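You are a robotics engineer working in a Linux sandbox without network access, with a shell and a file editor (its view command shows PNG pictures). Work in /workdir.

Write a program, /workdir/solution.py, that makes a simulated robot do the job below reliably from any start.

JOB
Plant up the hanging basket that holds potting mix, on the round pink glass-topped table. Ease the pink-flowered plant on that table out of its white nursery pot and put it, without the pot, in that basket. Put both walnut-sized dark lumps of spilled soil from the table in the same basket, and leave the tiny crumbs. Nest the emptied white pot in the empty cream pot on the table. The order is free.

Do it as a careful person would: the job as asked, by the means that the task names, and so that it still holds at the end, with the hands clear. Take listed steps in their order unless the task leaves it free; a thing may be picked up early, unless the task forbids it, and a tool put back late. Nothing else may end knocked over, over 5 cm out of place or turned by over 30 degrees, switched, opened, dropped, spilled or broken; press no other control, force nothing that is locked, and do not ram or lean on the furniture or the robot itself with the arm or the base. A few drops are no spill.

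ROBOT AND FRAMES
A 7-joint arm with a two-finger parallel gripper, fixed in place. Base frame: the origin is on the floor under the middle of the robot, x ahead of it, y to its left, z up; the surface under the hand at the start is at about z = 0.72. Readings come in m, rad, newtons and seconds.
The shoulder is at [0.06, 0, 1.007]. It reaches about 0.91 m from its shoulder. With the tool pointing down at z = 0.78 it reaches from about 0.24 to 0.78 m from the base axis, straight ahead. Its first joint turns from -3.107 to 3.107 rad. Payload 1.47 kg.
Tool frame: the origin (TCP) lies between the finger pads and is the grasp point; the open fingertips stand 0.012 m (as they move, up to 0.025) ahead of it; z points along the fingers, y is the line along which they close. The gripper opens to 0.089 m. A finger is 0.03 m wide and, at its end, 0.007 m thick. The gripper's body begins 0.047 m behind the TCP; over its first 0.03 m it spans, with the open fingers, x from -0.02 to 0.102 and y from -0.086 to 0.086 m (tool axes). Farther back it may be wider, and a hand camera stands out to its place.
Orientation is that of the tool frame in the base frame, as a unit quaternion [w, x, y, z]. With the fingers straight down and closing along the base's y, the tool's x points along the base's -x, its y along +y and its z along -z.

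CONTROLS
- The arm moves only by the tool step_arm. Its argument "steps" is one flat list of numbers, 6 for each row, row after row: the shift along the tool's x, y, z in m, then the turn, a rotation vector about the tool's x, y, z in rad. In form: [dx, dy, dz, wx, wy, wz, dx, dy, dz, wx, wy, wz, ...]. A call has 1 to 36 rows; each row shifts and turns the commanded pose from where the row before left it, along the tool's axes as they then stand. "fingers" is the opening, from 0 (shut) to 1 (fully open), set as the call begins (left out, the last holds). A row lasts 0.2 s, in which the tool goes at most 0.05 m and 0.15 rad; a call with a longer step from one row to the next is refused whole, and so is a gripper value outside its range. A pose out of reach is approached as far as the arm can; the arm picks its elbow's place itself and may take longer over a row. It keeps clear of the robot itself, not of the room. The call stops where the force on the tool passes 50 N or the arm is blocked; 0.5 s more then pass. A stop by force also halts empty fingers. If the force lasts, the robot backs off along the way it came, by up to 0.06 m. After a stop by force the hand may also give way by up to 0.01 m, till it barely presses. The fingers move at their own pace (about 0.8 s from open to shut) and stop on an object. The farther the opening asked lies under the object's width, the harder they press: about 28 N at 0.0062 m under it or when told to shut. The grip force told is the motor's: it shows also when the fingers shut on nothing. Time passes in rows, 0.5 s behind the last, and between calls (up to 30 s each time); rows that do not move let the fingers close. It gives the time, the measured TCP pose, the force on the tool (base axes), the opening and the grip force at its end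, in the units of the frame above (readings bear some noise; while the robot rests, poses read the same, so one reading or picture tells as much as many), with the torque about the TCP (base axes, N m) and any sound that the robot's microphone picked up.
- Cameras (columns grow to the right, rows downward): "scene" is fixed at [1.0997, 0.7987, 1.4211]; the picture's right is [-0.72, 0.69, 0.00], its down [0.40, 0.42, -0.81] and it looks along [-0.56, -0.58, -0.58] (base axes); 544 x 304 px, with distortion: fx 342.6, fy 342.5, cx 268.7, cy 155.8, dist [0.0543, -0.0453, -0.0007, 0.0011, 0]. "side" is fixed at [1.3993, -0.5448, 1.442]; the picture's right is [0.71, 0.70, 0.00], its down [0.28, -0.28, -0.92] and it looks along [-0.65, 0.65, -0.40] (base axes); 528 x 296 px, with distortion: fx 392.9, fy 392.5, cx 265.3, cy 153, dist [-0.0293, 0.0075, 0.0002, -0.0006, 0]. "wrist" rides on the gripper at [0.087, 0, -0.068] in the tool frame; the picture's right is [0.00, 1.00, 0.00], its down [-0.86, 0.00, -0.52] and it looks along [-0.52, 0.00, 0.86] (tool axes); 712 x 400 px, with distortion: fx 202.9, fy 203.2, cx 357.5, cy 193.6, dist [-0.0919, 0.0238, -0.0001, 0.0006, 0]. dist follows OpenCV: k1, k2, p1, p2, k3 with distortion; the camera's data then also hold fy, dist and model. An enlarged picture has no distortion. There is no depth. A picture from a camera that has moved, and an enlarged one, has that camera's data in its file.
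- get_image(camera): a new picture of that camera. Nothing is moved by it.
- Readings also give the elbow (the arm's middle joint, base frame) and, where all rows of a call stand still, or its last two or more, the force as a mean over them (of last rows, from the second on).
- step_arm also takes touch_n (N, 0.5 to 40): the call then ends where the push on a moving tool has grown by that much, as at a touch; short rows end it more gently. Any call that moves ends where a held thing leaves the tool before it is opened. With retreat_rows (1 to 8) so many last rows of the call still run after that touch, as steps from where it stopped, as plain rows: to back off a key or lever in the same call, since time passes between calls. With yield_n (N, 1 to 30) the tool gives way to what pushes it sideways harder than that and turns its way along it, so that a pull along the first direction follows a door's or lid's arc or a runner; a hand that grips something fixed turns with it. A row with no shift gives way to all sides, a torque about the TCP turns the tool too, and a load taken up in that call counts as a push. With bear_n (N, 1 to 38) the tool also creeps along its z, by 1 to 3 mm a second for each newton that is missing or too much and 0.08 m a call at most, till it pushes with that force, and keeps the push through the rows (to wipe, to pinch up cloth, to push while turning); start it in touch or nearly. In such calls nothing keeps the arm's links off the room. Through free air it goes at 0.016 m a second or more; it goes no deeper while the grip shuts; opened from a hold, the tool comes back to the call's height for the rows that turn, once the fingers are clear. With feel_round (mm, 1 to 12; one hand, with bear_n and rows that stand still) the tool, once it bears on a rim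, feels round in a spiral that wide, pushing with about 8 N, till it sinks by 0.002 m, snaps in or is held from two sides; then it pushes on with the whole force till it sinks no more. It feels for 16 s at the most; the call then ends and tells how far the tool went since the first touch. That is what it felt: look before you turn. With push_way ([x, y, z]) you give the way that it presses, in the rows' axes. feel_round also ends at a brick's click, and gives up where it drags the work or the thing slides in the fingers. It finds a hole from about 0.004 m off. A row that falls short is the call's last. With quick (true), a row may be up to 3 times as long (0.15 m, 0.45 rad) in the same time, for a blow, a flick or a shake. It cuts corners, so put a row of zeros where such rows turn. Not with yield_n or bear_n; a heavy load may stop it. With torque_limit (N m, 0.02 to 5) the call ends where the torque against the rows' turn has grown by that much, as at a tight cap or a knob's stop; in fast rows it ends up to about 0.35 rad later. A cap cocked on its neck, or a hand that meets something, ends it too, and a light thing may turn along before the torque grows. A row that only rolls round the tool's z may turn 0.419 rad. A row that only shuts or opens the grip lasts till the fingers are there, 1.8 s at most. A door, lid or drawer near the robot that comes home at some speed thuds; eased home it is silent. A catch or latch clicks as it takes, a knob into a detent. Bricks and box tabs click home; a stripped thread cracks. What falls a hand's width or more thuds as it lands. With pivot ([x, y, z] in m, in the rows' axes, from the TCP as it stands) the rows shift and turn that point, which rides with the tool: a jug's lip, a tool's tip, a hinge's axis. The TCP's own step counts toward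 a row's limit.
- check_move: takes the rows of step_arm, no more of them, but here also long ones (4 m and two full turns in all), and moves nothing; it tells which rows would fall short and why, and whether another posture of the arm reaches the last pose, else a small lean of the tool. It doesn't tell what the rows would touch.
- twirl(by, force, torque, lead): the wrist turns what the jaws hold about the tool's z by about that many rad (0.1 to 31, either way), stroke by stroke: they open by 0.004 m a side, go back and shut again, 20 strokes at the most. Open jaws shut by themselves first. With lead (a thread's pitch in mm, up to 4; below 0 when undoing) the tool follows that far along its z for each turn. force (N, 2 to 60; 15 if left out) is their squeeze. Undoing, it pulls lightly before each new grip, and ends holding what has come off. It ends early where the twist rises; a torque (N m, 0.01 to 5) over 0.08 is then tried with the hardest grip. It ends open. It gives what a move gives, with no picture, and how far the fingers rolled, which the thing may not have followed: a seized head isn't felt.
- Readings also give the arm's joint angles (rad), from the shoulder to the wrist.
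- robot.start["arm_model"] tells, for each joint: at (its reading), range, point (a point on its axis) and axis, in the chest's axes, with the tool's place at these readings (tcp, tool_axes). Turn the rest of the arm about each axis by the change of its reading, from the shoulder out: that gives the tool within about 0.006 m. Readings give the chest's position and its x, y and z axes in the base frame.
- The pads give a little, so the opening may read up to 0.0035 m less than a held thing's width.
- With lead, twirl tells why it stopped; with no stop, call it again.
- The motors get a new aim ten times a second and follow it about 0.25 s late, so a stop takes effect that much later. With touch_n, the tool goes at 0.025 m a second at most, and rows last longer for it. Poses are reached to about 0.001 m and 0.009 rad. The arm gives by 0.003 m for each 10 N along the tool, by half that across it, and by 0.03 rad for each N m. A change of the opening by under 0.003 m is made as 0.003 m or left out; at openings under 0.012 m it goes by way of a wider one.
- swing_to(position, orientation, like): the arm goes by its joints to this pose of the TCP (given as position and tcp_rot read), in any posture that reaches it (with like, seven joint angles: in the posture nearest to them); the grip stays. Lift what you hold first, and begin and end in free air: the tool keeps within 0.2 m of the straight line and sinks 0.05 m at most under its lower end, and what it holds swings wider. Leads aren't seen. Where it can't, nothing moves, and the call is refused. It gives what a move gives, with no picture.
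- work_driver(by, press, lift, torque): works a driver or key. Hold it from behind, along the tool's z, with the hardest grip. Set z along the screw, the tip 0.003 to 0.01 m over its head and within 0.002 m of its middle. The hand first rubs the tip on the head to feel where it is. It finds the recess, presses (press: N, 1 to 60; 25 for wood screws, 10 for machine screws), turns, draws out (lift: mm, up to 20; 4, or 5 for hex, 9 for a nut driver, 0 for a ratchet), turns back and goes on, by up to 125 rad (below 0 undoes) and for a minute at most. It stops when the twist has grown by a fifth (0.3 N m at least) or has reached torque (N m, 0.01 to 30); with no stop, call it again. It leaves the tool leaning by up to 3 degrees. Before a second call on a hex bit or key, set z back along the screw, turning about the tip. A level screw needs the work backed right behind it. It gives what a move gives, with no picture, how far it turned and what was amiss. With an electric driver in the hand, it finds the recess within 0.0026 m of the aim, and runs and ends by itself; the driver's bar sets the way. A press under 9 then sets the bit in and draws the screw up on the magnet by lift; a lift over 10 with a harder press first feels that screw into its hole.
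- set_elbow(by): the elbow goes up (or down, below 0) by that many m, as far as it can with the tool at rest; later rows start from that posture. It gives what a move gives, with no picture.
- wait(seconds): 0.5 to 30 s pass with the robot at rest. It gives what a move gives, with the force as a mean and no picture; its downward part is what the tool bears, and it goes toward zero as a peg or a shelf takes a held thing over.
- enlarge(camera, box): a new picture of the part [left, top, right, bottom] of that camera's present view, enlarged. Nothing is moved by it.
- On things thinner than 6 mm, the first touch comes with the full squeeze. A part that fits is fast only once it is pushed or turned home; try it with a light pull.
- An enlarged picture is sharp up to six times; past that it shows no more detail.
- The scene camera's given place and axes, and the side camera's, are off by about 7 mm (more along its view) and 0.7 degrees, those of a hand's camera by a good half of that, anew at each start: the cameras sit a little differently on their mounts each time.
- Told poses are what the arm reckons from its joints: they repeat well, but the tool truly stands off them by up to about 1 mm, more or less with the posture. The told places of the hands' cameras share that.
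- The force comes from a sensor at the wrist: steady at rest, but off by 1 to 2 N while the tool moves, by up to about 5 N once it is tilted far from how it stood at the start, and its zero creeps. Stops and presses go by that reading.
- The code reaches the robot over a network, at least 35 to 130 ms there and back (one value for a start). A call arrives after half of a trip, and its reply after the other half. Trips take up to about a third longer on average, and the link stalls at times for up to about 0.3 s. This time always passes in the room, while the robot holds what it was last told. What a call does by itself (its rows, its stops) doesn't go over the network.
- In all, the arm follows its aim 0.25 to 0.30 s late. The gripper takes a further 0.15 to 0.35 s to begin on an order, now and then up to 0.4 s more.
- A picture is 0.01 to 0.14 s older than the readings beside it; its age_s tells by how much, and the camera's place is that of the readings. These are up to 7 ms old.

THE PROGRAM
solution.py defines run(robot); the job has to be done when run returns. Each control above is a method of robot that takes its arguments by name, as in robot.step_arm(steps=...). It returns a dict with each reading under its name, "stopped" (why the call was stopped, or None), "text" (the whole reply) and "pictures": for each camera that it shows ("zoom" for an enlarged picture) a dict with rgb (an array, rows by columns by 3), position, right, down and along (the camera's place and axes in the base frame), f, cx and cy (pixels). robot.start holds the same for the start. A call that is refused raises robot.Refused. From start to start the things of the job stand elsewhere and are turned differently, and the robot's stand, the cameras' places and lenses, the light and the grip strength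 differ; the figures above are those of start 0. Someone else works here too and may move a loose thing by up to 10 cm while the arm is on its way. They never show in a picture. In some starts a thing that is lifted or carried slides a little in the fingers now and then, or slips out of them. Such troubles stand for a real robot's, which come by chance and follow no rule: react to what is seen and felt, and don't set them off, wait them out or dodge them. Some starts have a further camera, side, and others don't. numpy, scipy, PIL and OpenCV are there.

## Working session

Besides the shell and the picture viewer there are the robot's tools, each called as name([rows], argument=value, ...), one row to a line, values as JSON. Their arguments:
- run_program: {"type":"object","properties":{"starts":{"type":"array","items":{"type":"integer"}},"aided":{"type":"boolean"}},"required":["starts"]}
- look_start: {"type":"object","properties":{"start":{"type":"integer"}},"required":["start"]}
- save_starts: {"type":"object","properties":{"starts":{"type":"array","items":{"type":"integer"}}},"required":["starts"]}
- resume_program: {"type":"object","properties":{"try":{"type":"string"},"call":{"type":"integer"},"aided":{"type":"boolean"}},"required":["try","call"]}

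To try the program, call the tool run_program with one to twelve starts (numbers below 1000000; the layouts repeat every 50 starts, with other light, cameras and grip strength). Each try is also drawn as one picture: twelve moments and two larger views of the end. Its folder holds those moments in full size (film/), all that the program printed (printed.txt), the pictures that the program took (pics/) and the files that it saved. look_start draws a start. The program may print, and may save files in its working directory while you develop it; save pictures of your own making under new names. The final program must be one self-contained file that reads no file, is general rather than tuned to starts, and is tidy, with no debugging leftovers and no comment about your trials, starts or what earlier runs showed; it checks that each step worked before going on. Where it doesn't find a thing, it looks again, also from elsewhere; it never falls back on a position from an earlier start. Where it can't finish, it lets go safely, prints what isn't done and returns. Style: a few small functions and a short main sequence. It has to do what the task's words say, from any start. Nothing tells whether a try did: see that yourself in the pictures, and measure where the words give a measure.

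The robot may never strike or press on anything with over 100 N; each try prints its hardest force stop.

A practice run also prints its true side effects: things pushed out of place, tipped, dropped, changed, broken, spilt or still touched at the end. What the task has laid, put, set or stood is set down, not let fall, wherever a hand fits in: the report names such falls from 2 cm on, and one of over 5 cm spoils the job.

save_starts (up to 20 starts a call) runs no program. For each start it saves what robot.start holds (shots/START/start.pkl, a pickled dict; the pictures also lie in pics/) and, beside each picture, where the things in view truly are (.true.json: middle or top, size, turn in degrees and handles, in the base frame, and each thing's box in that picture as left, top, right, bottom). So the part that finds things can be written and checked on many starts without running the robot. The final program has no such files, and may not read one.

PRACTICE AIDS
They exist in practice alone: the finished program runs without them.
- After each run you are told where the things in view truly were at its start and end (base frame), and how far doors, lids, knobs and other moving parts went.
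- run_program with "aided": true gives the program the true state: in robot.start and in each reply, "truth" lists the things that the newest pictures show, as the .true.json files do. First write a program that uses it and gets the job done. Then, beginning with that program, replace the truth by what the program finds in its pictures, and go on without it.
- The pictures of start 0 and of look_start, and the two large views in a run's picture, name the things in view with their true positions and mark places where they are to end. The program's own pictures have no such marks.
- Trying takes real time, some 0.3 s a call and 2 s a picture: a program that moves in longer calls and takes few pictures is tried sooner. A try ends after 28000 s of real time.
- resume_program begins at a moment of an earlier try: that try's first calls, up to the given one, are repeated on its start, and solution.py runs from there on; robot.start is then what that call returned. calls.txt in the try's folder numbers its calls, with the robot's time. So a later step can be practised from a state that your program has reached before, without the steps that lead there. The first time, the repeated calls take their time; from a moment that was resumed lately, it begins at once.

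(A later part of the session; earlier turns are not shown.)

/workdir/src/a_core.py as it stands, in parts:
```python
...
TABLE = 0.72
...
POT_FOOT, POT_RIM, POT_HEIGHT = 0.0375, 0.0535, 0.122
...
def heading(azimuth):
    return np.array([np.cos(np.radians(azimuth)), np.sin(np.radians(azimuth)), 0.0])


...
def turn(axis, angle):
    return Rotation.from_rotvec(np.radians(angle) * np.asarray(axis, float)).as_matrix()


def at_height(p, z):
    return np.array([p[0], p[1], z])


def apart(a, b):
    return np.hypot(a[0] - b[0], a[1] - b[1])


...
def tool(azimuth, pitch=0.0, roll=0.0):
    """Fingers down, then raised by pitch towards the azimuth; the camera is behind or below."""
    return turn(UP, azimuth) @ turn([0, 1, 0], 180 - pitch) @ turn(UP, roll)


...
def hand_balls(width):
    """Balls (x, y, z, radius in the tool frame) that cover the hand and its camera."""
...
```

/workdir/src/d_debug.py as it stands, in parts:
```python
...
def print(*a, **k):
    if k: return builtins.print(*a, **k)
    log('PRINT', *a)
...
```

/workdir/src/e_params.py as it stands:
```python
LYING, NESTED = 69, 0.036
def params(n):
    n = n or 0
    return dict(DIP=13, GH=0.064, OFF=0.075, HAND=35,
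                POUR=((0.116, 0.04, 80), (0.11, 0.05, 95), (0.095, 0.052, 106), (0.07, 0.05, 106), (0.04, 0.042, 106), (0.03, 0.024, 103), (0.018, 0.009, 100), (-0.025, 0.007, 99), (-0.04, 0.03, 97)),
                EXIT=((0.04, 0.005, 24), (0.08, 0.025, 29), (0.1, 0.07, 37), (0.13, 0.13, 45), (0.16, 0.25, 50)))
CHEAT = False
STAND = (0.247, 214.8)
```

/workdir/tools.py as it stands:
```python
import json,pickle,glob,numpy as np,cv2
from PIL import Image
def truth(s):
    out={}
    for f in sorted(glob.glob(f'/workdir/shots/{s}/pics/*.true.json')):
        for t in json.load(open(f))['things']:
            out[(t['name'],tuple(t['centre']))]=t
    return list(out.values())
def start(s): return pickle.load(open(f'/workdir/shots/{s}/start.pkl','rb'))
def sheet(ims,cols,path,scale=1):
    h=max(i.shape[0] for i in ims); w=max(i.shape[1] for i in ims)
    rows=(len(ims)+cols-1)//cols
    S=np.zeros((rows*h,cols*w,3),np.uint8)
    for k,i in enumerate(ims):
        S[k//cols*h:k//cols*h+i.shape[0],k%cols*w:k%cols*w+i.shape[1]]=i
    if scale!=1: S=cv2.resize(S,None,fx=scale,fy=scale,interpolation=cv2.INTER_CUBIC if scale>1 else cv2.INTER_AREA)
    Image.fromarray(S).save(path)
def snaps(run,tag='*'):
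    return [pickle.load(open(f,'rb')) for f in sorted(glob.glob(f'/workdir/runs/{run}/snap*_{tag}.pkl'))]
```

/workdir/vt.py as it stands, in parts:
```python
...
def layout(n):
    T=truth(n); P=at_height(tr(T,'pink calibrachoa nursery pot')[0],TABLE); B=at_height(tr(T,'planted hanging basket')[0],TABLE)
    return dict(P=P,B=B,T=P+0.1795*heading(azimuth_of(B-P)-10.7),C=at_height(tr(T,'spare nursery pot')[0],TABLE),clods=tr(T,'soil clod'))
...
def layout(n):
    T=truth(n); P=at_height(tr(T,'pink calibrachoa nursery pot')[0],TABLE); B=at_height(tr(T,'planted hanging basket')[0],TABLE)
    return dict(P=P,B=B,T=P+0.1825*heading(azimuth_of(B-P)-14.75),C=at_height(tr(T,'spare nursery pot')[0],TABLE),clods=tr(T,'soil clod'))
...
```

```bash
cd /workdir; cat > cs.py <<'E'
from vt import *
import sys
L=layout(0); P,B,C,T=L['P'],L['B'],L['C'],L['T']
def obst():
    rings=[(B,*r) for r in ((0.165,0.192,0.13,0.157),(0.14,0.175,0.09,0.13),(0,0.15,0,0.06))]
    rings+=[(f,0,*r) for f in (P,C) for r in ((0.046,0,0.07),(POT_RIM,0.07,POT_HEIGHT))]
    return rings+[(P,0,*r) for r in ((0.085,0.122,0.25),(0.105,0.135,0.215),(0.125,0.145,0.18))]
O=obst()
def clear_all(W,width):
    balls=hand_balls(width); pts=W[0][:,:,None,:]+np.einsum('bj,nkij->nkbi',balls[:,:3],W[1])
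    pts=np.linspace(pts[:,:-1],pts[:,1:],6,axis=1).reshape(len(pts),-1,len(balls),3); gap=np.full(len(pts),9.)
    for m,i,o,lo,hi in O:
        r=np.linalg.norm(pts[...,:2]-m[:2],axis=-1); z=pts[...,2]-TABLE
        a=np.maximum(i-r if i else -1,r-o); b=np.maximum(lo-z,z-hi)
        d=np.hypot(np.maximum(a,0),np.maximum(b,0))+np.minimum(np.maximum(a,b),0)
        gap=np.minimum(gap,(d-balls[:,3]).min(axis=(1,2)))
    return gap
def cands(pitches,sides,backs):
    ps,Rs,tags=[],[],[]
    for az in range(0,360,10):
        for pi in pitches:
            for sd in sides:
                R=turn(heading(az),sd)@tool(az,pi); z=TABLE+0.003+0.024*np.cos(np.radians(pi))+0.013*np.sin(np.radians(abs(pi)))+0.02*np.sin(np.radians(abs(sd)))
                for b in backs:
                    p=np.array([0,0,z]); q=p-b*R[:,2]; ps.append([p,q,at_height(q,1.0)]); Rs.append([R]*3); tags.append((az,pi,sd,b))
    return np.array(ps),np.array(Rs),tags
sets=dict(old=cands(range(-40,41,8),[0],[0.2]),back=cands(range(-48,49,8),[0],[0.04,0.1,0.2]),side=cands(range(-48,49,8),[-12,0,12],[0.04,0.1,0.2]))
rng=np.random.default_rng(0); orig=[]
for n in range(50):
    if n in (2,15,37): continue
    l=layout(n); orig+=[at_height(c-l['P']+P,0) for c in l['clods']]
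moved=[]
while len(moved)<120:
    c=orig[rng.integers(len(orig))]+rng.uniform(0.05,0.1)*heading(rng.uniform(0,360))
    if apart(c,T)<0.285 and apart(c,P)>0.085 and apart(c,C)>0.085 and apart(c,B)>0.2: moved.append(c)
for nm,pts in (('orig',orig),('moved',moved)):
    for k,(ps,Rs,tags) in sets.items():
        if nm=='orig' and k=='side': continue
        best=np.array([clear_all((ps+c,Rs),0.056).max() for c in pts])
        print(nm,k,np.round(np.percentile(best,[0,2,5,10,25,50])*1000),'neg',(best<0).mean())
        if k=='side': print([(round(apart(c,P),2),round(apart(c,B),2),round(apart(c,C),2),round(b*1000)) for c,b in zip(pts,best) if b<0.004])
E
python3 cs.py 2>&1 | sed 's/np.float64//g'
```

```text
orig old [ 5.  8. 11. 14. 21. 40.] neg 0.0
orig back [ 9. 14. 16. 20. 30. 51.] neg 0.0
moved old [-23. -12. -10.  -5.   7.  28.] neg 0.11666666666666667
moved back [-16.  -3.   2.   5.  11.  39.] neg 0.041666666666666664
moved side [-15.  -1.   3.   6.  14.  40.] neg 0.03333333333333333
[((0.09), (0.28), (0.23), -1), ((0.13), (0.22), (0.22), 1), ((0.25), (0.23), (0.1), -3), ((0.11), (0.27), (0.21), 3), ((0.11), (0.25), (0.23), -1), ((0.12), (0.26), (0.21), 3), ((0.1), (0.24), (0.27), -15), ((0.13), (0.25), (0.21), 4)]
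```

```bash
cd /workdir/src; ls; wc -l a_core.py b_view.py c_task.py e_params.py d_debug.py; cat a_core.py
```

```text
a_core.py
b_truth.py
b_view.py
c_task.py
d_debug.py
e_params.py
p0.py
p1.py
p2.py
p3.py
p4.py
p5.py
p6.py
p7.py
  270 a_core.py
  229 b_view.py
  465 c_task.py
    8 e_params.py
  112 d_debug.py
 1084 total
"""Plant up the hanging basket.

The foliage gives the fingers no hold, so the plant is unpotted as a gardener would: the pot is
tipped over the table and drawn off the root ball, which is then lifted by its sides.
"""
from contextlib import suppress

import cv2
import numpy as np
from scipy.spatial.transform import Rotation

UP = np.array([0.0, 0.0, 1.0])
TABLE = 0.72
OPEN = 0.089
POT_FOOT, POT_RIM, POT_HEIGHT = 0.0375, 0.0535, 0.122
BALL_FOOT, BALL_TOP, BALL_HEIGHT = 0.033, 0.0455, 0.105
BASKET_RIM, BASKET_HEIGHT = 0.187, 0.155
GLASS, TABLE_RIM = 0.29, 0.306
CLOD_WIDTH = 0.0376
TRAVEL = 1.07


class Setback(Exception):
    """A step did not work; it can be tried again after a new look."""


class Slip(Setback):
    """The held thing has left the fingers."""


# ---------------------------------------------------------------- geometry (angles in degrees)

def unit(v):
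    return v / np.linalg.norm(v)


def heading(azimuth):
    return np.array([np.cos(np.radians(azimuth)), np.sin(np.radians(azimuth)), 0.0])


def azimuth_of(v):
    return np.degrees(np.arctan2(v[1], v[0]))


def wrapped(angle):
    return (angle + 180) % 360 - 180


def turn(axis, angle):
    return Rotation.from_rotvec(np.radians(angle) * np.asarray(axis, float)).as_matrix()


def at_height(p, z):
    return np.array([p[0], p[1], z])


def apart(a, b):
    return np.hypot(a[0] - b[0], a[1] - b[1])


def above(place):
    """The nearest point to a place that the arm reaches with ease at the height of travel."""
    radius = np.hypot(place[0], place[1])
    return at_height(np.asarray(place) * np.clip(radius, 0.34, 0.66) / radius, TRAVEL)


def tool(azimuth, pitch=0.0, roll=0.0):
    """Fingers down, then raised by pitch towards the azimuth; the camera is behind or below."""
    return turn(UP, azimuth) @ turn([0, 1, 0], 180 - pitch) @ turn(UP, roll)


def leaning(azimuth, tilt):
    """A thing's axes (forward, left, own up) when it is tipped towards the azimuth."""
    return turn(UP, azimuth) @ turn([0, 1, 0], tilt)


def rotation_vector(matrix):
    return Rotation.from_matrix(matrix).as_rotvec()


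# ---------------------------------------------------------------- arm

class Kinematics:
    def __init__(self, start):
        model = start["arm_model"]
        self.zero = np.array(model["at"])
        self.limits = np.array(model["range"])
        self.points = np.array(model["point"]) + start["chest position"]
        self.axes = np.array([unit(np.array(a)) for a in model["axis"]])
        self.tcp = np.array(model["tcp"]) + start["chest position"]
        self.frame = Rotation.from_quat(np.roll(start["tcp_rot"], -1)).as_matrix()

    def forward(self, joints):
        R, t, points, axes = np.eye(3), np.zeros(3), [], []
        turns = Rotation.from_rotvec(self.axes * (joints - self.zero)[:, None]).as_matrix()
        for step, point, axis in zip(turns, self.points, self.axes):
            points.append(R @ point + t)
            axes.append(R @ axis)
            t, R = t + R @ (point - step @ point), R @ step
        return R @ self.tcp + t, R @ self.frame, np.array(points), np.array(axes)

    def solve(self, joints, p, R, rounds):
        joints, ease = np.array(joints, float), np.array([1, 1, 0.3, 1, 1, 1, 1])
        for _ in range(rounds):
            now, frame, points, axes = self.forward(joints)
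            error = np.r_[p - now, 0.3 * rotation_vector(R @ frame.T)]
            J = np.vstack([np.cross(axes, now - points).T, 0.3 * axes.T]) * ease
            step = ease * (J.T @ np.linalg.solve(J @ J.T + 1e-4 * np.eye(6), error))
            joints += step * min(1, 0.4 / max(np.abs(step).max(), 1e-9))
        return joints, np.linalg.norm(error)

    def posture(self, p, R):
        """The joint angles of the elbow-up arm at the pose, and how far it stays off the pose."""
        joints = np.array([np.arctan2(p[1], p[0]), 0.4, 0, 1.7, 0, 1.05, 0])
        joints[6] = swing_and_twist(self.forward(joints)[1], R)[1]
        joints, error = self.solve(joints, p, R, 16)
        joints[6] = np.radians(wrapped(np.degrees(joints[6])))
        return joints, error

    def reaches(self, p, R):
        joints, error = self.posture(p, R)
        room = np.minimum(joints - self.limits[:, 0], self.limits[:, 1] - joints)
        return error < 0.002 and room.min() > 0.15 and room[6] > 0.45 and joints[3] > 0.75


def swing_and_twist(R0, R1):
    """The turn from R0 to R1 as a swing of the tool's z and a twist about it (rad)."""
    normal = np.cross(R0[:, 2], R1[:, 2])
    size = np.linalg.norm(normal)
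    swing = normal / max(size, 1e-9) * np.arctan2(size, R0[:, 2] @ R1[:, 2])
    return swing, rotation_vector((Rotation.from_rotvec(swing).as_matrix() @ R0).T @ R1)[2]


class Arm:
    def __init__(self, robot):
        self.robot = robot
        self.kinematics = Kinematics(robot.start)
        self.read(robot.start)

    def read(self, reply):
        self.p = np.array(reply["position"])
        self.R = Rotation.from_quat(np.roll(reply["tcp_rot"], -1)).as_matrix()
        self.joints = np.array(reply["joint angles"])
        self.force = np.array(reply["ft_force"])
        self.torque = np.array(reply["wrist_torque"])
        self.width, self.squeeze = reply["grip_width"], reply["finger_force"]

    def way(self, poses, step, sweep):
        """Poses a short step apart, from here on; the wrist rolls the way that avoids its stop."""
        way, joints = [(self.p, self.R)], self.joints
        for p1, R1 in poses:
            p0, R0 = way[-1]
            swing, twist = swing_and_twist(R0, R1)

            def pose(s):
                swung = Rotation.from_rotvec(s * swing).as_matrix() @ R0
                return p0 + s * (p1 - p0), swung @ turn(UP, np.degrees(s * twist))

            for s in np.linspace(0, 1, 7)[1:]:
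                joints, _ = self.kinematics.solve(joints, *pose(s), 2)
            if abs(joints[6]) > np.pi + 0.1 and abs(twist) > 0.3:
                other_way = 2 * np.pi * np.sign(joints[6])
                twist, joints[6] = twist - other_way, joints[6] - other_way
            angle = np.hypot(np.linalg.norm(swing), twist)
            count = int(max(np.linalg.norm(p1 - p0) / step, angle / sweep)) + 1
            way += [pose(s) for s in np.linspace(0, 1, count + 1)[1:]]
        return way

    def off(self, pose):
        p, R = pose
        return np.linalg.norm(self.p - p) + 0.15 * np.linalg.norm(rotation_vector(self.R.T @ R))

    def follow(self, poses, step=0.04, sweep=0.13, **options):
        """Move through the poses. Returns whether a touch that was asked for ended the move."""
        way = self.way(poses, step, sweep)
        while len(way) > 1:
            rows = [np.r_[Ra.T @ (pb - pa), rotation_vector(Ra.T @ Rb)]
                    for (pa, Ra), (pb, Rb) in zip(way[:36], way[1:37])]
            reply = self.robot.step_arm(steps=np.ravel(rows).tolist(), **options)
            self.read(reply)
            stop, done = reply["stopped"] or "", len(rows)
            if "touch_n" in options and "changed by" in stop:
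                return True
            if "left the tool" in stop:
                self.rest()
                if not self.holds():
                    raise Slip("it slipped out of the fingers")
                nearest = min(range(done + 1), key=lambda k: self.off(way[k]))
                way = self.way(way[min(nearest + 1, len(way) - 1):], 1.1 * step, 1.1 * sweep)
            elif stop:
                raise Setback(stop)
            else:
                way = way[done:]
        if self.off(poses[-1]) > 0.02:
            raise Setback("the arm fell short")
        return False

    def go(self, p, R=None, **options):
        return self.follow([(np.array(p), self.R if R is None else R)], **options)

    def lower(self, z, force):
        """Go straight down till something is felt, to the height z at most."""
        return self.go(at_height(self.p, z), step=0.004, touch_n=force)

    def grip(self, width):
        before = self.width
        self.read(self.robot.step_arm(steps=[0.0] * 6, fingers=float(np.clip(width / OPEN, 0, 1))))
        if abs(self.width - before) < 0.0015 < abs(self.width - width):
            self.rest()

    def holds(self):
        return self.squeeze > 1.2 and self.width > 0.002

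    def rest(self, seconds=0.5):
        self.read(self.robot.wait(seconds=seconds))

    def load(self):
        self.rest()
        return -self.force[2]

    def travel(self, p, R, opening):
        """With the hand empty: rise above everything on the table, swing over, and come down."""
        if self.p[2] < TRAVEL - 0.02:
            self.go(above(self.p))
        try:
            self.read(self.robot.swing_to(position=above(p).tolist(),
                                          orientation=np.roll(Rotation.from_matrix(R).as_quat(), 1).tolist(),
                                          like=self.kinematics.posture(above(p), R)[0].tolist()))
        except self.robot.Refused:
            self.go(above(p), R)
        self.go(p, R, fingers=opening / OPEN)


# ---------------------------------------------------------------- room for the hand

def hand_balls(width):
    """Balls (x, y, z, radius in the tool frame) that cover the hand and its camera."""
    y = width / 2
    pairs = [(0, y, 0.003, 0.016), (0, y + 0.015, -0.03, 0.02), (0, 0.03 + 0.8 * y, -0.06, 0.021)]
    return np.array(pairs + [(x, -y, z, r) for x, y, z, r in pairs] + [
        (0, 0, -0.065, 0.03), (0, 0, -0.11, 0.055), (0, 0, -0.16, 0.055), (0, 0, -0.21, 0.055),
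        (0.05, 0, -0.085, 0.018), (0.087, 0, -0.075, 0.022)])


def clearance(poses, width, obstacles):
    """The least gap between the hand and upright rings (middle, radii from-to, heights from-to)."""
    balls = hand_balls(width)
    points = np.vstack([p + balls[:, :3] @ R.T for p, R in poses])
    radii, gap = np.tile(balls[:, 3], len(poses)), np.inf
    for middle, inner, outer, low, high in obstacles:
        r, z = np.linalg.norm(points[:, :2] - middle[:2], axis=1), points[:, 2] - TABLE
        out = np.array([np.maximum(inner - r if inner else -1, r - outer), np.maximum(low - z, z - high)])
        distance = np.linalg.norm(np.maximum(out, 0), axis=0) + np.minimum(out.max(axis=0), 0)
        gap = min(gap, (distance - radii).min())
    return gap


def best_way(arm, ways, width, obstacles, enough=0.015):
    """Of (cost, poses) pairs, the reachable poses with the most room and then the least cost."""
    def rank(way):
        return way[0] - 1000 * min(clearance(way[1], width, obstacles), enough)

    for _, poses in sorted(ways, key=rank):
        if all(arm.kinematics.reaches(*pose) for pose in (poses[0], poses[-1])):
            return poses
    raise Setback("out of reach")


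def backed_off(p, R, distances):
    return [(p - d * R[:, 2], R) for d in distances]
```

```bash
cd /workdir/src; cat c_task.py
```

```text
# ---------------------------------------------------------------- what is where

class Job:
    """The arm, and where the things were last seen. A thing's place is the middle of its foot."""

    def __init__(self, robot):
        self.robot, self.arm = robot, Arm(robot)
        self.table, _ = find_table([View(picture) for picture in robot.start["pictures"].values()])
        self.basket = self.ahead = self.lane = self.plant = self.branch = self.cream_home = None
        self.pots, self.clods, self.gathered = {}, [], 0

    def spot(self, distance, angle):
        """A place on the table, by its distance from the middle and its angle from the basket."""
        return self.table + distance * heading(self.ahead + angle)

    def hulls(self, *but):
        things = {"basket": [placed(1.03 * BASKET, self.basket)]}
        things.update({name: [placed(1.12 * POT, foot - 0.01 * UP)] for name, foot in self.pots.items()})
        if self.plant:
            things["plant"] = [placed(1.1 * BALL, *self.plant)]
        return [hull for name, hulls in things.items() if name not in but for hull in hulls]

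    def obstacles(self, *but):
        rings = [(self.basket, *ring) for ring in ((0.165, 0.192, 0.13, 0.157), (0.14, 0.175, 0.09, 0.13), (0, 0.15, 0, 0.06))]
        rings += [(foot, 0, *ring) for name, foot in self.pots.items() if name not in but
                  for ring in ((0.046, 0, 0.07), (POT_RIM, 0.07, POT_HEIGHT + foot[2] - TABLE))]
        foot, axes = self.plant
        if axes[2, 2] < 0.8:
            return rings + [(foot + 0.17 * axes[:, 2], 0, 0.11, 0, 0.22), (foot + 0.055 * axes[:, 2], 0, 0.055, 0, 0.1)]
        return rings + [(foot, 0, radius, low + foot[2] - TABLE, high + foot[2] - TABLE)
                        for radius, low, high in ((0.085, 0.122, 0.25), (0.105, 0.135, 0.215), (0.125, 0.145, 0.18))]

    def view(self):
        self.arm.rest()
        picture = self.robot.get_image(camera="wrist")["pictures"]["wrist"]
        hand = [placed(part, self.arm.p, self.arm.R) for part in hand_parts(self.arm.width)]
        return View(picture).classify(self.table, hand)

    def close_view(self, view, place):
        column, row = np.clip(view.pixels(place), 36, np.array(view.size[::-1]) - 37).astype(int).tolist()
        reply = self.robot.enlarge(camera="wrist", box=[column - 36, row - 36, column + 36, row + 36])
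        return View(reply["pictures"]["zoom"])

    def look(self, see, target, back=0.04, sides=5):
        """View the target from one side after another; tells whether `see` found what it looks for."""
        views, first = [], np.copysign(80, self.arm.joints[6])
        for angle in (first, -first, 180, 125, -125)[:sides]:
            azimuth = azimuth_of(target) + angle
            self.arm.travel(above(target - back * heading(azimuth)), tool(azimuth), OPEN)
            views.append(self.view())
            if len(views) > 1 and see(views[-2:]):
                return True
        return False

    def find(self, see, target, back=0.04):
        if not self.look(see, target, back):
            raise Setback("it is not to be seen from any side")

    def see_table(self, views):
        self.table, ring = find_table(views)
        self.basket, share = find_upright(Evidence(views, "basket"), BASKET, self.table, 0.26)
        self.ahead, self.lane = azimuth_of(self.basket - self.table), azimuth_of(self.basket) + 42
        self.pots, self.plant = {}, None
        return ring > 0.1 and share > 0.12 and self.see_potted(views) and self.see_pot(views, "cream", self.table, GLASS)

    def see_potted(self, views):
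        foot, share = find_upright(Evidence(views, "leaves", self.hulls("white", "plant")), LEAVES, self.table, GLASS)
        if not self.see_pot(views, "white", foot, 0.03, 0.025):
            self.pots["white"] = foot
        self.plant = (self.pots["white"], np.eye(3))
        return share > 0.25

    def see_pot(self, views, name, near, radius, least=0.25):
        others = self.hulls(name, *(["plant"] if self.plant and apart(self.plant[0], near) < 0.04 else []))
        foot, share = find_upright(Evidence(views, "pot", others), POT, near, radius, near[2])
        if share > least:
            self.pots[name] = foot
        return share > least

    def see_clods(self, views):
        self.clods = find_clods(Evidence(views, "clod", self.hulls()), self.table)
        return bool(self.clods)

    def see_ball(self, views):
        foot, axes, share = find_lying(Evidence(views, "ball", self.hulls("plant")), BALL, LYING, self.table, GLASS)
        if share < 0.35:
            return False
        self.plant = (foot, axes)
        self.branch = find_branch(Evidence(views, "leaves"), foot, axes)
        return True

    def see_pots(self, views):
        return all(self.see_pot(views, name, self.pots[name], 0.12) for name in ("white", "cream"))

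    def see_planted(self, views):
        foot, share = find_upright(Evidence(views, "leaves"), LEAVES, self.basket, 0.25, TABLE + 0.06)
        return share > 0.2 and apart(foot, self.basket) < BASKET_RIM


def stand_clear(job):
    """Set down whatever is held, let go of it, and draw the hand back."""
    arm = job.arm
    if arm.holds():
        with suppress(Setback):
            arm.lower(TABLE + 0.025, 2.5)
        arm.grip(arm.width + 0.015)
    if arm.p[2] < TRAVEL - 0.05:
        with suppress(Setback):
            arm.go(arm.p - 0.14 * arm.R[:, 2], step=0.012)


def survey(job):
    job.find(job.see_table, job.table, 0.15)
    return True


# ---------------------------------------------------------------- the lumps of soil

def find_again(job, view, clod, within):
    seen = [c for c in find_clods(Evidence([view], "clod", job.hulls()), job.table) if apart(c, clod) < within]
    if not seen:
        raise Setback("the lump is no longer there")
    return seen[0]


def measure_clod(job, clod):
    """A lump's place, and a function that gives its width in a level direction."""
    azimuth = azimuth_of(clod) + np.copysign(80, job.arm.joints[6])
    camera = clod + 0.03 * heading(azimuth_of(clod - job.pots["white"]))
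    job.arm.travel(above(camera + 0.087 * heading(azimuth)), tool(azimuth), OPEN)
    view = job.view()
    clod = find_again(job, view, clod, 0.025)
    spread = clod_spread(job.close_view(view, clod), clod)
    spread /= np.linalg.eigvalsh(spread)[0]
    return clod, lambda across: CLOD_WIDTH * min(np.sqrt(across[:2] @ spread @ across[:2]), 1.22)


def grasp_clod(job, clod):
    """Take a lump across its narrow way, where it does not turn in the fingers."""
    arm = job.arm
    clod, width = measure_clod(job, clod)

    def way(azimuth, pitch):
        reach = 0.024 * np.cos(np.radians(pitch)) + 0.013 * np.sin(np.radians(abs(pitch)))
        poses = backed_off(at_height(clod, TABLE + 0.003 + reach), tool(azimuth, pitch), (0.2, 0.15, 0.12, 0.09, 0.06, 0.03, 0))
        return abs(pitch) / 6 + 2000 * width(heading(azimuth + 90)), poses

    ways = [way(azimuth, pitch) for azimuth in range(0, 360, 10) for pitch in range(-40, 41, 8)]
    top, *_, hover, _, (place, R) = best_way(arm, ways, 0.06, job.obstacles(), 0.01)
    arm.travel(*top, 0.062)
    arm.go(*hover)
    place = at_height(find_again(job, job.view(), clod, 0.014), place[2])
    arm.go(place - 0.045 * R[:, 2], R)
    if arm.go(place, R, step=0.005, touch_n=3) and arm.p[2] > place[2] + 0.005:
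        raise Setback("something is under the fingers")
    # Fingers that barely touch can jolt a lump apart, so each try closes firmly from wide open.
    for opening in width(R[:, 1]) - 0.0036 - 0.0025 * np.arange(5):
        arm.grip(opening)
        if arm.width - opening > 0.0013 and arm.squeeze > 2.5:
            return
        arm.grip(opening + 0.018)
    raise Setback("missed the lump")


def carry_clod(job, angle):
    """Carry the lump low to the basket, over its rim, and down onto the mix."""
    arm = job.arm
    R, low = arm.R, at_height(arm.p, TABLE + 0.065)
    across = at_height(job.spot(0.11, 205), low[2]) - low
    ways = [(-s, [(low + t * across, R) for t in np.linspace(0, s, 6)] + [(low + s * across + rise * UP, R) for rise in (0.05, 0.1, 0.14)])
            for s in np.linspace(0, 1, 6)]
    arm.go(arm.p + 0.006 * UP, step=0.004)
    arm.follow(best_way(arm, ways, 0.05, job.obstacles(), 0.004), step=0.03)
    place = job.basket + 0.098 * heading(job.lane + angle)
    ways = [(abs(pitch) / 10 + abs(wrapped(azimuth - azimuth_of(-R[:, 0]))) / 100,
             [(at_height(place, z), tool(azimuth, pitch)) for z in (0.93, 0.88, 0.825)])
            for azimuth in range(0, 360, 15) for pitch in (0, 12, 24, -12, -24)]
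    above, inside, _ = best_way(arm, ways, 0.055, job.obstacles(), 0.008)
    arm.go(at_height(job.spot(0.047, 228), 0.93), tool(azimuth_of(-R[:, 0])), step=0.03)
    arm.follow([above, inside], step=0.03)
    if not arm.holds():
        raise Setback("the fingers are empty")
    for _ in range(2):
        arm.lower(0.8, 1.2)
        arm.rest(1)
    arm.grip(arm.width + 0.01)
    arm.go(*above)


def gather_clod(job):
    if not job.look(job.see_clods, job.table, 0.15, 5 if job.gathered < 2 else 2):
        return job.gathered >= 2
    grasp_clod(job, max(job.clods[:max(1, 2 - job.gathered)], key=lambda clod: apart(clod, job.pots["white"])))
    try:
        carry_clod(job, 78 + 36 * (job.gathered % 2))
    except Slip:
        if apart(job.arm.p, job.basket) > 0.16:
            raise
    job.gathered += 1
    return False


# ---------------------------------------------------------------- unpotting

def side_grasp(forward, up, dip, roll, azimuth=0):
    """A grasp from the side, as the place and frame of the tool in the thing's own axes."""
    return forward * heading(azimuth) + up * UP, tool(azimuth, 90 - dip, roll)


def held(place, axes, grasp, point=(0, 0)):
    """The tool pose that brings a point (forward, up) of a held thing with these axes to a place."""
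    offset, frame = grasp
    return place + axes @ (offset - [point[0], 0, point[1]]), axes @ frame


def grasp_potted(job):
    """Come in under the leaves, rolled so that the camera passes them, and take the pot's sides."""
    arm, azimuth = job.arm, job.ahead + 74.6

    def pose(back, rise, dip, roll=0):
        return job.pots["white"] - back * heading(azimuth) + (0.038 + rise) * UP, tool(azimuth, 90 - dip, 180 + roll)

    def see_again(within):
        before = job.pots["white"]
        if not job.see_pot([job.view()], "white", before, 0.02, 0.2) or apart(before, job.pots["white"]) > within:
            arm.follow([pose(0.15, 0.03, 17, 50), pose(0.19, 0.12, 35, 25)], step=0.02)
            raise Setback("the plant is no longer there")

    arm.travel(*pose(0.19, 0.29, 90), 0)
    arm.follow([pose(0.19, 0.12, 35, 25), pose(0.15, 0.03, 17, 50)])
    see_again(0.03)
    arm.follow([pose(0.15, 0.03, 17, 50), pose(0.075, 0.005, 17, 50), pose(0.075, 0, 12)], step=0.02, sweep=0.08)
    see_again(0.012)
    arm.grip(OPEN)
    arm.go(*pose(0.03, 0, 12), step=0.004)
    arm.go(*pose(-0.01, 0, 12), step=0.0012)
    arm.grip(0.078)
    if not arm.holds():
        raise Setback("missed the pot")
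    arm.go(arm.p + 0.02 * UP, step=0.01)


def pour(job, steeper):
    """Tip the pot till the leaves lie on the table, and draw it back off the root ball."""
    arm = job.arm
    grasp = side_grasp(-0.006, 0.036, 7.5, 180, HAND)
    spot, azimuth = job.spot(0.267, 178.5), job.ahead + 9.6

    def tipped(s):
        return held(spot + 0.02 * UP, leaning(azimuth + (65 - HAND) * (1 - s), 5 + 53 * s), grasp, (POT_FOOT, 0))

    arm.go(*tipped(0), step=0.02, sweep=0.08)
    arm.follow([tipped(s) for s in np.linspace(0, 1, 9)[1:]])
    for along, rise, tilt in POUR:
        mouth = spot + along * heading(azimuth) + rise * UP
        arm.go(*held(mouth, leaning(azimuth, tilt + steeper), grasp, (POT_RIM, POT_HEIGHT)), step=0.004, sweep=0.04)


def right_pot(job):
    """Bring the pot upright, just over a free place beside the plant."""
    grasp = side_grasp(-0.008, 0.04, 8, 180)
    spot, azimuth = job.spot(*STAND), job.ahead + 44.6
    job.arm.go(*held(spot + 0.15 * heading(azimuth + 135) + 0.07 * UP,
                     leaning(azimuth - 25, 55) @ turn(UP, 0.7 * HAND), grasp))
    job.arm.follow([held(spot - 0.03 * heading(azimuth) + 0.03 * UP, leaning(azimuth, 4), grasp),
                    held(spot + 0.02 * UP, leaning(azimuth, 4), grasp)])


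def stand_pot(job):
    arm, azimuth = job.arm, job.ahead + 44.6
    arm.lower(arm.p[2] - 0.035, 2)
    arm.grip(OPEN)
    start, R, u = arm.p, tool(azimuth, 72, 180), heading(azimuth)
    job.pots["white"] = job.spot(*STAND)
    arm.go(start - 0.008 * u - 0.008 * UP, R, step=0.004)
    arm.go(start - 0.09 * u - 0.008 * UP, R, step=0.008)
    arm.go(start - 0.12 * u + 0.2 * UP, tool(azimuth, 30, 180))


def unpot(job):
    job.find(job.see_potted, job.table, 0.15)
    grasp_potted(job)
    full = job.arm.load()
    for steeper in (0, 6, 12):
        pour(job, steeper)
        right_pot(job)
        if full - job.arm.load() > 1.7:
            job.plant = (job.spot(0.237, 177) + 0.03 * UP, leaning(job.ahead, LYING))
            stand_pot(job)
            return True
    stand_pot(job)
    return False


# ---------------------------------------------------------------- moving empty pots

def rim_pose(foot, side, flip, rise):
    """The pinch on the wall of a pot at the given side, the pads parallel to the wall."""
    R = turn(heading(side + 90), 7) @ tool(side + 90 * flip)
    return foot + (POT_RIM - 0.0025) * heading(side) + (POT_HEIGHT - 0.002 + rise) * UP, R


def pinch_pot(job, name, target, turns):
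    """Pinch a pot's rim at a side where the hand has room, here and at the target."""
    arm, foot = job.arm, job.pots[name]
    choices = [(side, flip, side + by) for side in range(0, 360, 15) for flip in (1, -1) for by in turns]
    ways = [(abs(other - side) / 30 + abs(wrapped(other - azimuth_of(-target))) / 60,
             [rim_pose(foot, side, flip, rise) for rise in (0.14, 0.07, 0.025, 0)]
             + [rim_pose(target, other, flip, rise) for rise in (0, 0.04, 0.11)]) for side, flip, other in choices]
    way = best_way(arm, ways, 0.03, job.obstacles("white", "cream"), 0.025)
    arm.travel(*way[0], 0.032)
    arm.go(*way[2])
    if not job.see_pot([job.view()], name, foot, 0.02, 0.15) or apart(foot, job.pots[name]) > 0.015:
        raise Setback("the pot is no longer there")
    way[:4] = [(p + job.pots[name] - foot, R) for p, R in way[:4]]
    arm.go(*way[2])
    if arm.go(*way[3], step=0.005, touch_n=4):
        raise Setback("the fingers met the rim")
    arm.grip(0.012)
    arm.grip(0)
    if not arm.holds():
        arm.grip(0.03)
        raise Setback("missed the rim")
    return way[0], way[4], way[6]


def release_pot(job, name, foot):
    job.arm.grip(0.02)
    job.arm.go(job.arm.p - 0.1 * job.arm.R[:, 2])
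    job.pots[name] = foot


def shift_pot(job, name, target):
    """Move a pot, or two nested ones, just over the table without turning it."""
    arm = job.arm
    _, (home, R), _ = pinch_pot(job, name, target, (0,))
    arm.follow([(arm.p + 0.006 * UP, R), (home + 0.006 * UP, R)], step=0.012)
    arm.lower(home[2] - 0.008, 2)
    release_pot(job, name, target)


def make_room(job):
    """Move the cream pot aside if it stands where the plant is to be tipped out."""
    cream = job.pots["cream"]
    job.find(lambda views: job.see_pot(views, "cream", cream, 0.2), cream)
    cream = job.pots["cream"]
    if apart(cream, job.spot(*STAND)) > 0.125 and apart(cream, job.spot(0.1, 180)) > 0.17:
        return True
    if job.cream_home is None:
        job.cream_home = cream
    shift_pot(job, "cream", job.spot(0.22, 251))
    return False


def put_back(job):
    if job.cream_home is None:
        return True
    job.find(lambda views: job.see_pot(views, "white", job.pots["white"], 0.12), job.pots["white"])
    if apart(job.pots["white"], job.cream_home) < 0.02:
        return True
    shift_pot(job, "white", job.cream_home + NESTED * UP)
    return False


def nest(job):
    arm = job.arm
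    job.find(job.see_pots, (job.pots["white"] + job.pots["cream"]) / 2)
    target = job.pots["cream"] + NESTED * UP
    lifted, home, over = pinch_pot(job, "white", target, (0, 30, -30, 60, -60))
    arm.go(*lifted, step=0.025)
    arm.go(*over, step=0.025, sweep=0.1)
    job.view()
    arm.go(home[0] + 0.04 * UP, home[1], step=0.015, touch_n=3)
    arm.lower(home[0][2] - 0.025, 3)
    release_pot(job, "white", target)
    del job.pots["cream"]
    return True


# ---------------------------------------------------------------- planting

def grasp_ball(job):
    """Slide the open fingers along the lying root ball from its foot, leaning off the trailing branch."""
    arm = job.arm
    lean = -np.sign(job.branch) * np.clip(85 - abs(job.branch), 0, 38)

    def pose(forward, up):
        foot, axes = job.plant
        return held(foot, axes @ turn(UP, -lean), side_grasp(forward, up, DIP, 0))

    arm.travel(*pose(-0.11, 0.01), OPEN)
    foot, axes = job.plant
    evidence = Evidence([job.view()], "ball", job.hulls("plant"))
    seen, _, share = find_lying(evidence, BALL, LYING, foot + BALL_HEIGHT / 2 * axes[:, 2], 0, [azimuth_of(axes[:, 2])])
    if share < 0.4 or apart(seen, foot) > 0.015:
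        raise Setback("the plant is no longer there")
    arm.go(*pose(-0.045, 0.012), step=0.015)
    arm.follow([pose(-0.005, 0.025), pose(-0.004, 0.045), pose(-0.004, GH + 0.008)], step=0.007)
    for width in np.arange(0.0798, 0.06, -0.0032):
        arm.grip(width)
        if arm.squeeze > 13:
            return
    raise Setback("missed the root ball")


def bed_in(job):
    """Right the plant, carry it over the basket, and work its root ball into the mix."""
    arm, axis = job.arm, job.plant[1][:, 2]
    grasp = side_grasp(-0.004, GH, DIP, 0)
    spot = job.basket + OFF * heading(job.lane)

    def pose(place, z, lean, twist=0):
        return held(at_height(place, z), leaning(job.lane + twist, lean), grasp)

    start, R, hinge = arm.p, arm.R, unit(np.cross(axis, UP))
    arm.follow([(start + 0.1 * s * UP, turn(hinge, s * LYING) @ R) for s in np.linspace(0, 0.95, 16)[1:]])
    arm.go(*pose(arm.p, 0.905, 4), step=0.02)
    arm.go(*pose(spot, 0.905, 4), step=0.025)
    arm.go(*pose(spot, 0.85, 12), step=0.012, sweep=0.06)
    arm.rest()
    load = arm.force[2]
    for _ in range(2):
        arm.lower(pose(spot, 0.795, 12)[0][2], 3)
        arm.rest()
    z = arm.p[2] - pose(spot, 0, 12)[0][2]
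    for lean in (12, 12, 11, 10, 8, 6):
        if z > 0.786 and arm.force[2] - load < 10:
            z -= 0.005
        arm.follow([pose(spot, z, lean, twist) for twist in (7, -7, 0)], sweep=0.07)
    job.plant = (at_height(spot, z), np.eye(3))
    start = arm.p
    arm.grip(OPEN)
    for back, rise, dip in EXIT:
        arm.go(start - back * heading(job.lane) + rise * UP, tool(job.lane, 90 - dip), step=0.007, sweep=0.05)


def plant_up(job):
    job.find(job.see_ball, job.plant[0] + 0.06 * job.plant[1][:, 2])
    grasp_ball(job)
    bed_in(job)
    return job.look(job.see_planted, job.basket, 0.1)


# ---------------------------------------------------------------- the job

def persist(job, step, tries):
    """Run a step till it reports that it is done."""
    for _ in range(tries):
        try:
            if step(job):
                return True
        except Setback as why:
            print(f"{step.__name__}: {why}")
            stand_clear(job)
    return False


def main(robot):
    job = Job(robot)
    for step, tries in ((survey, 2), (gather_clod, 9), (make_room, 3), (unpot, 2), (nest, 2), (plant_up, 2), (put_back, 3)):
        if not persist(job, step, tries):
            print("not done:", step.__name__)
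            break
```

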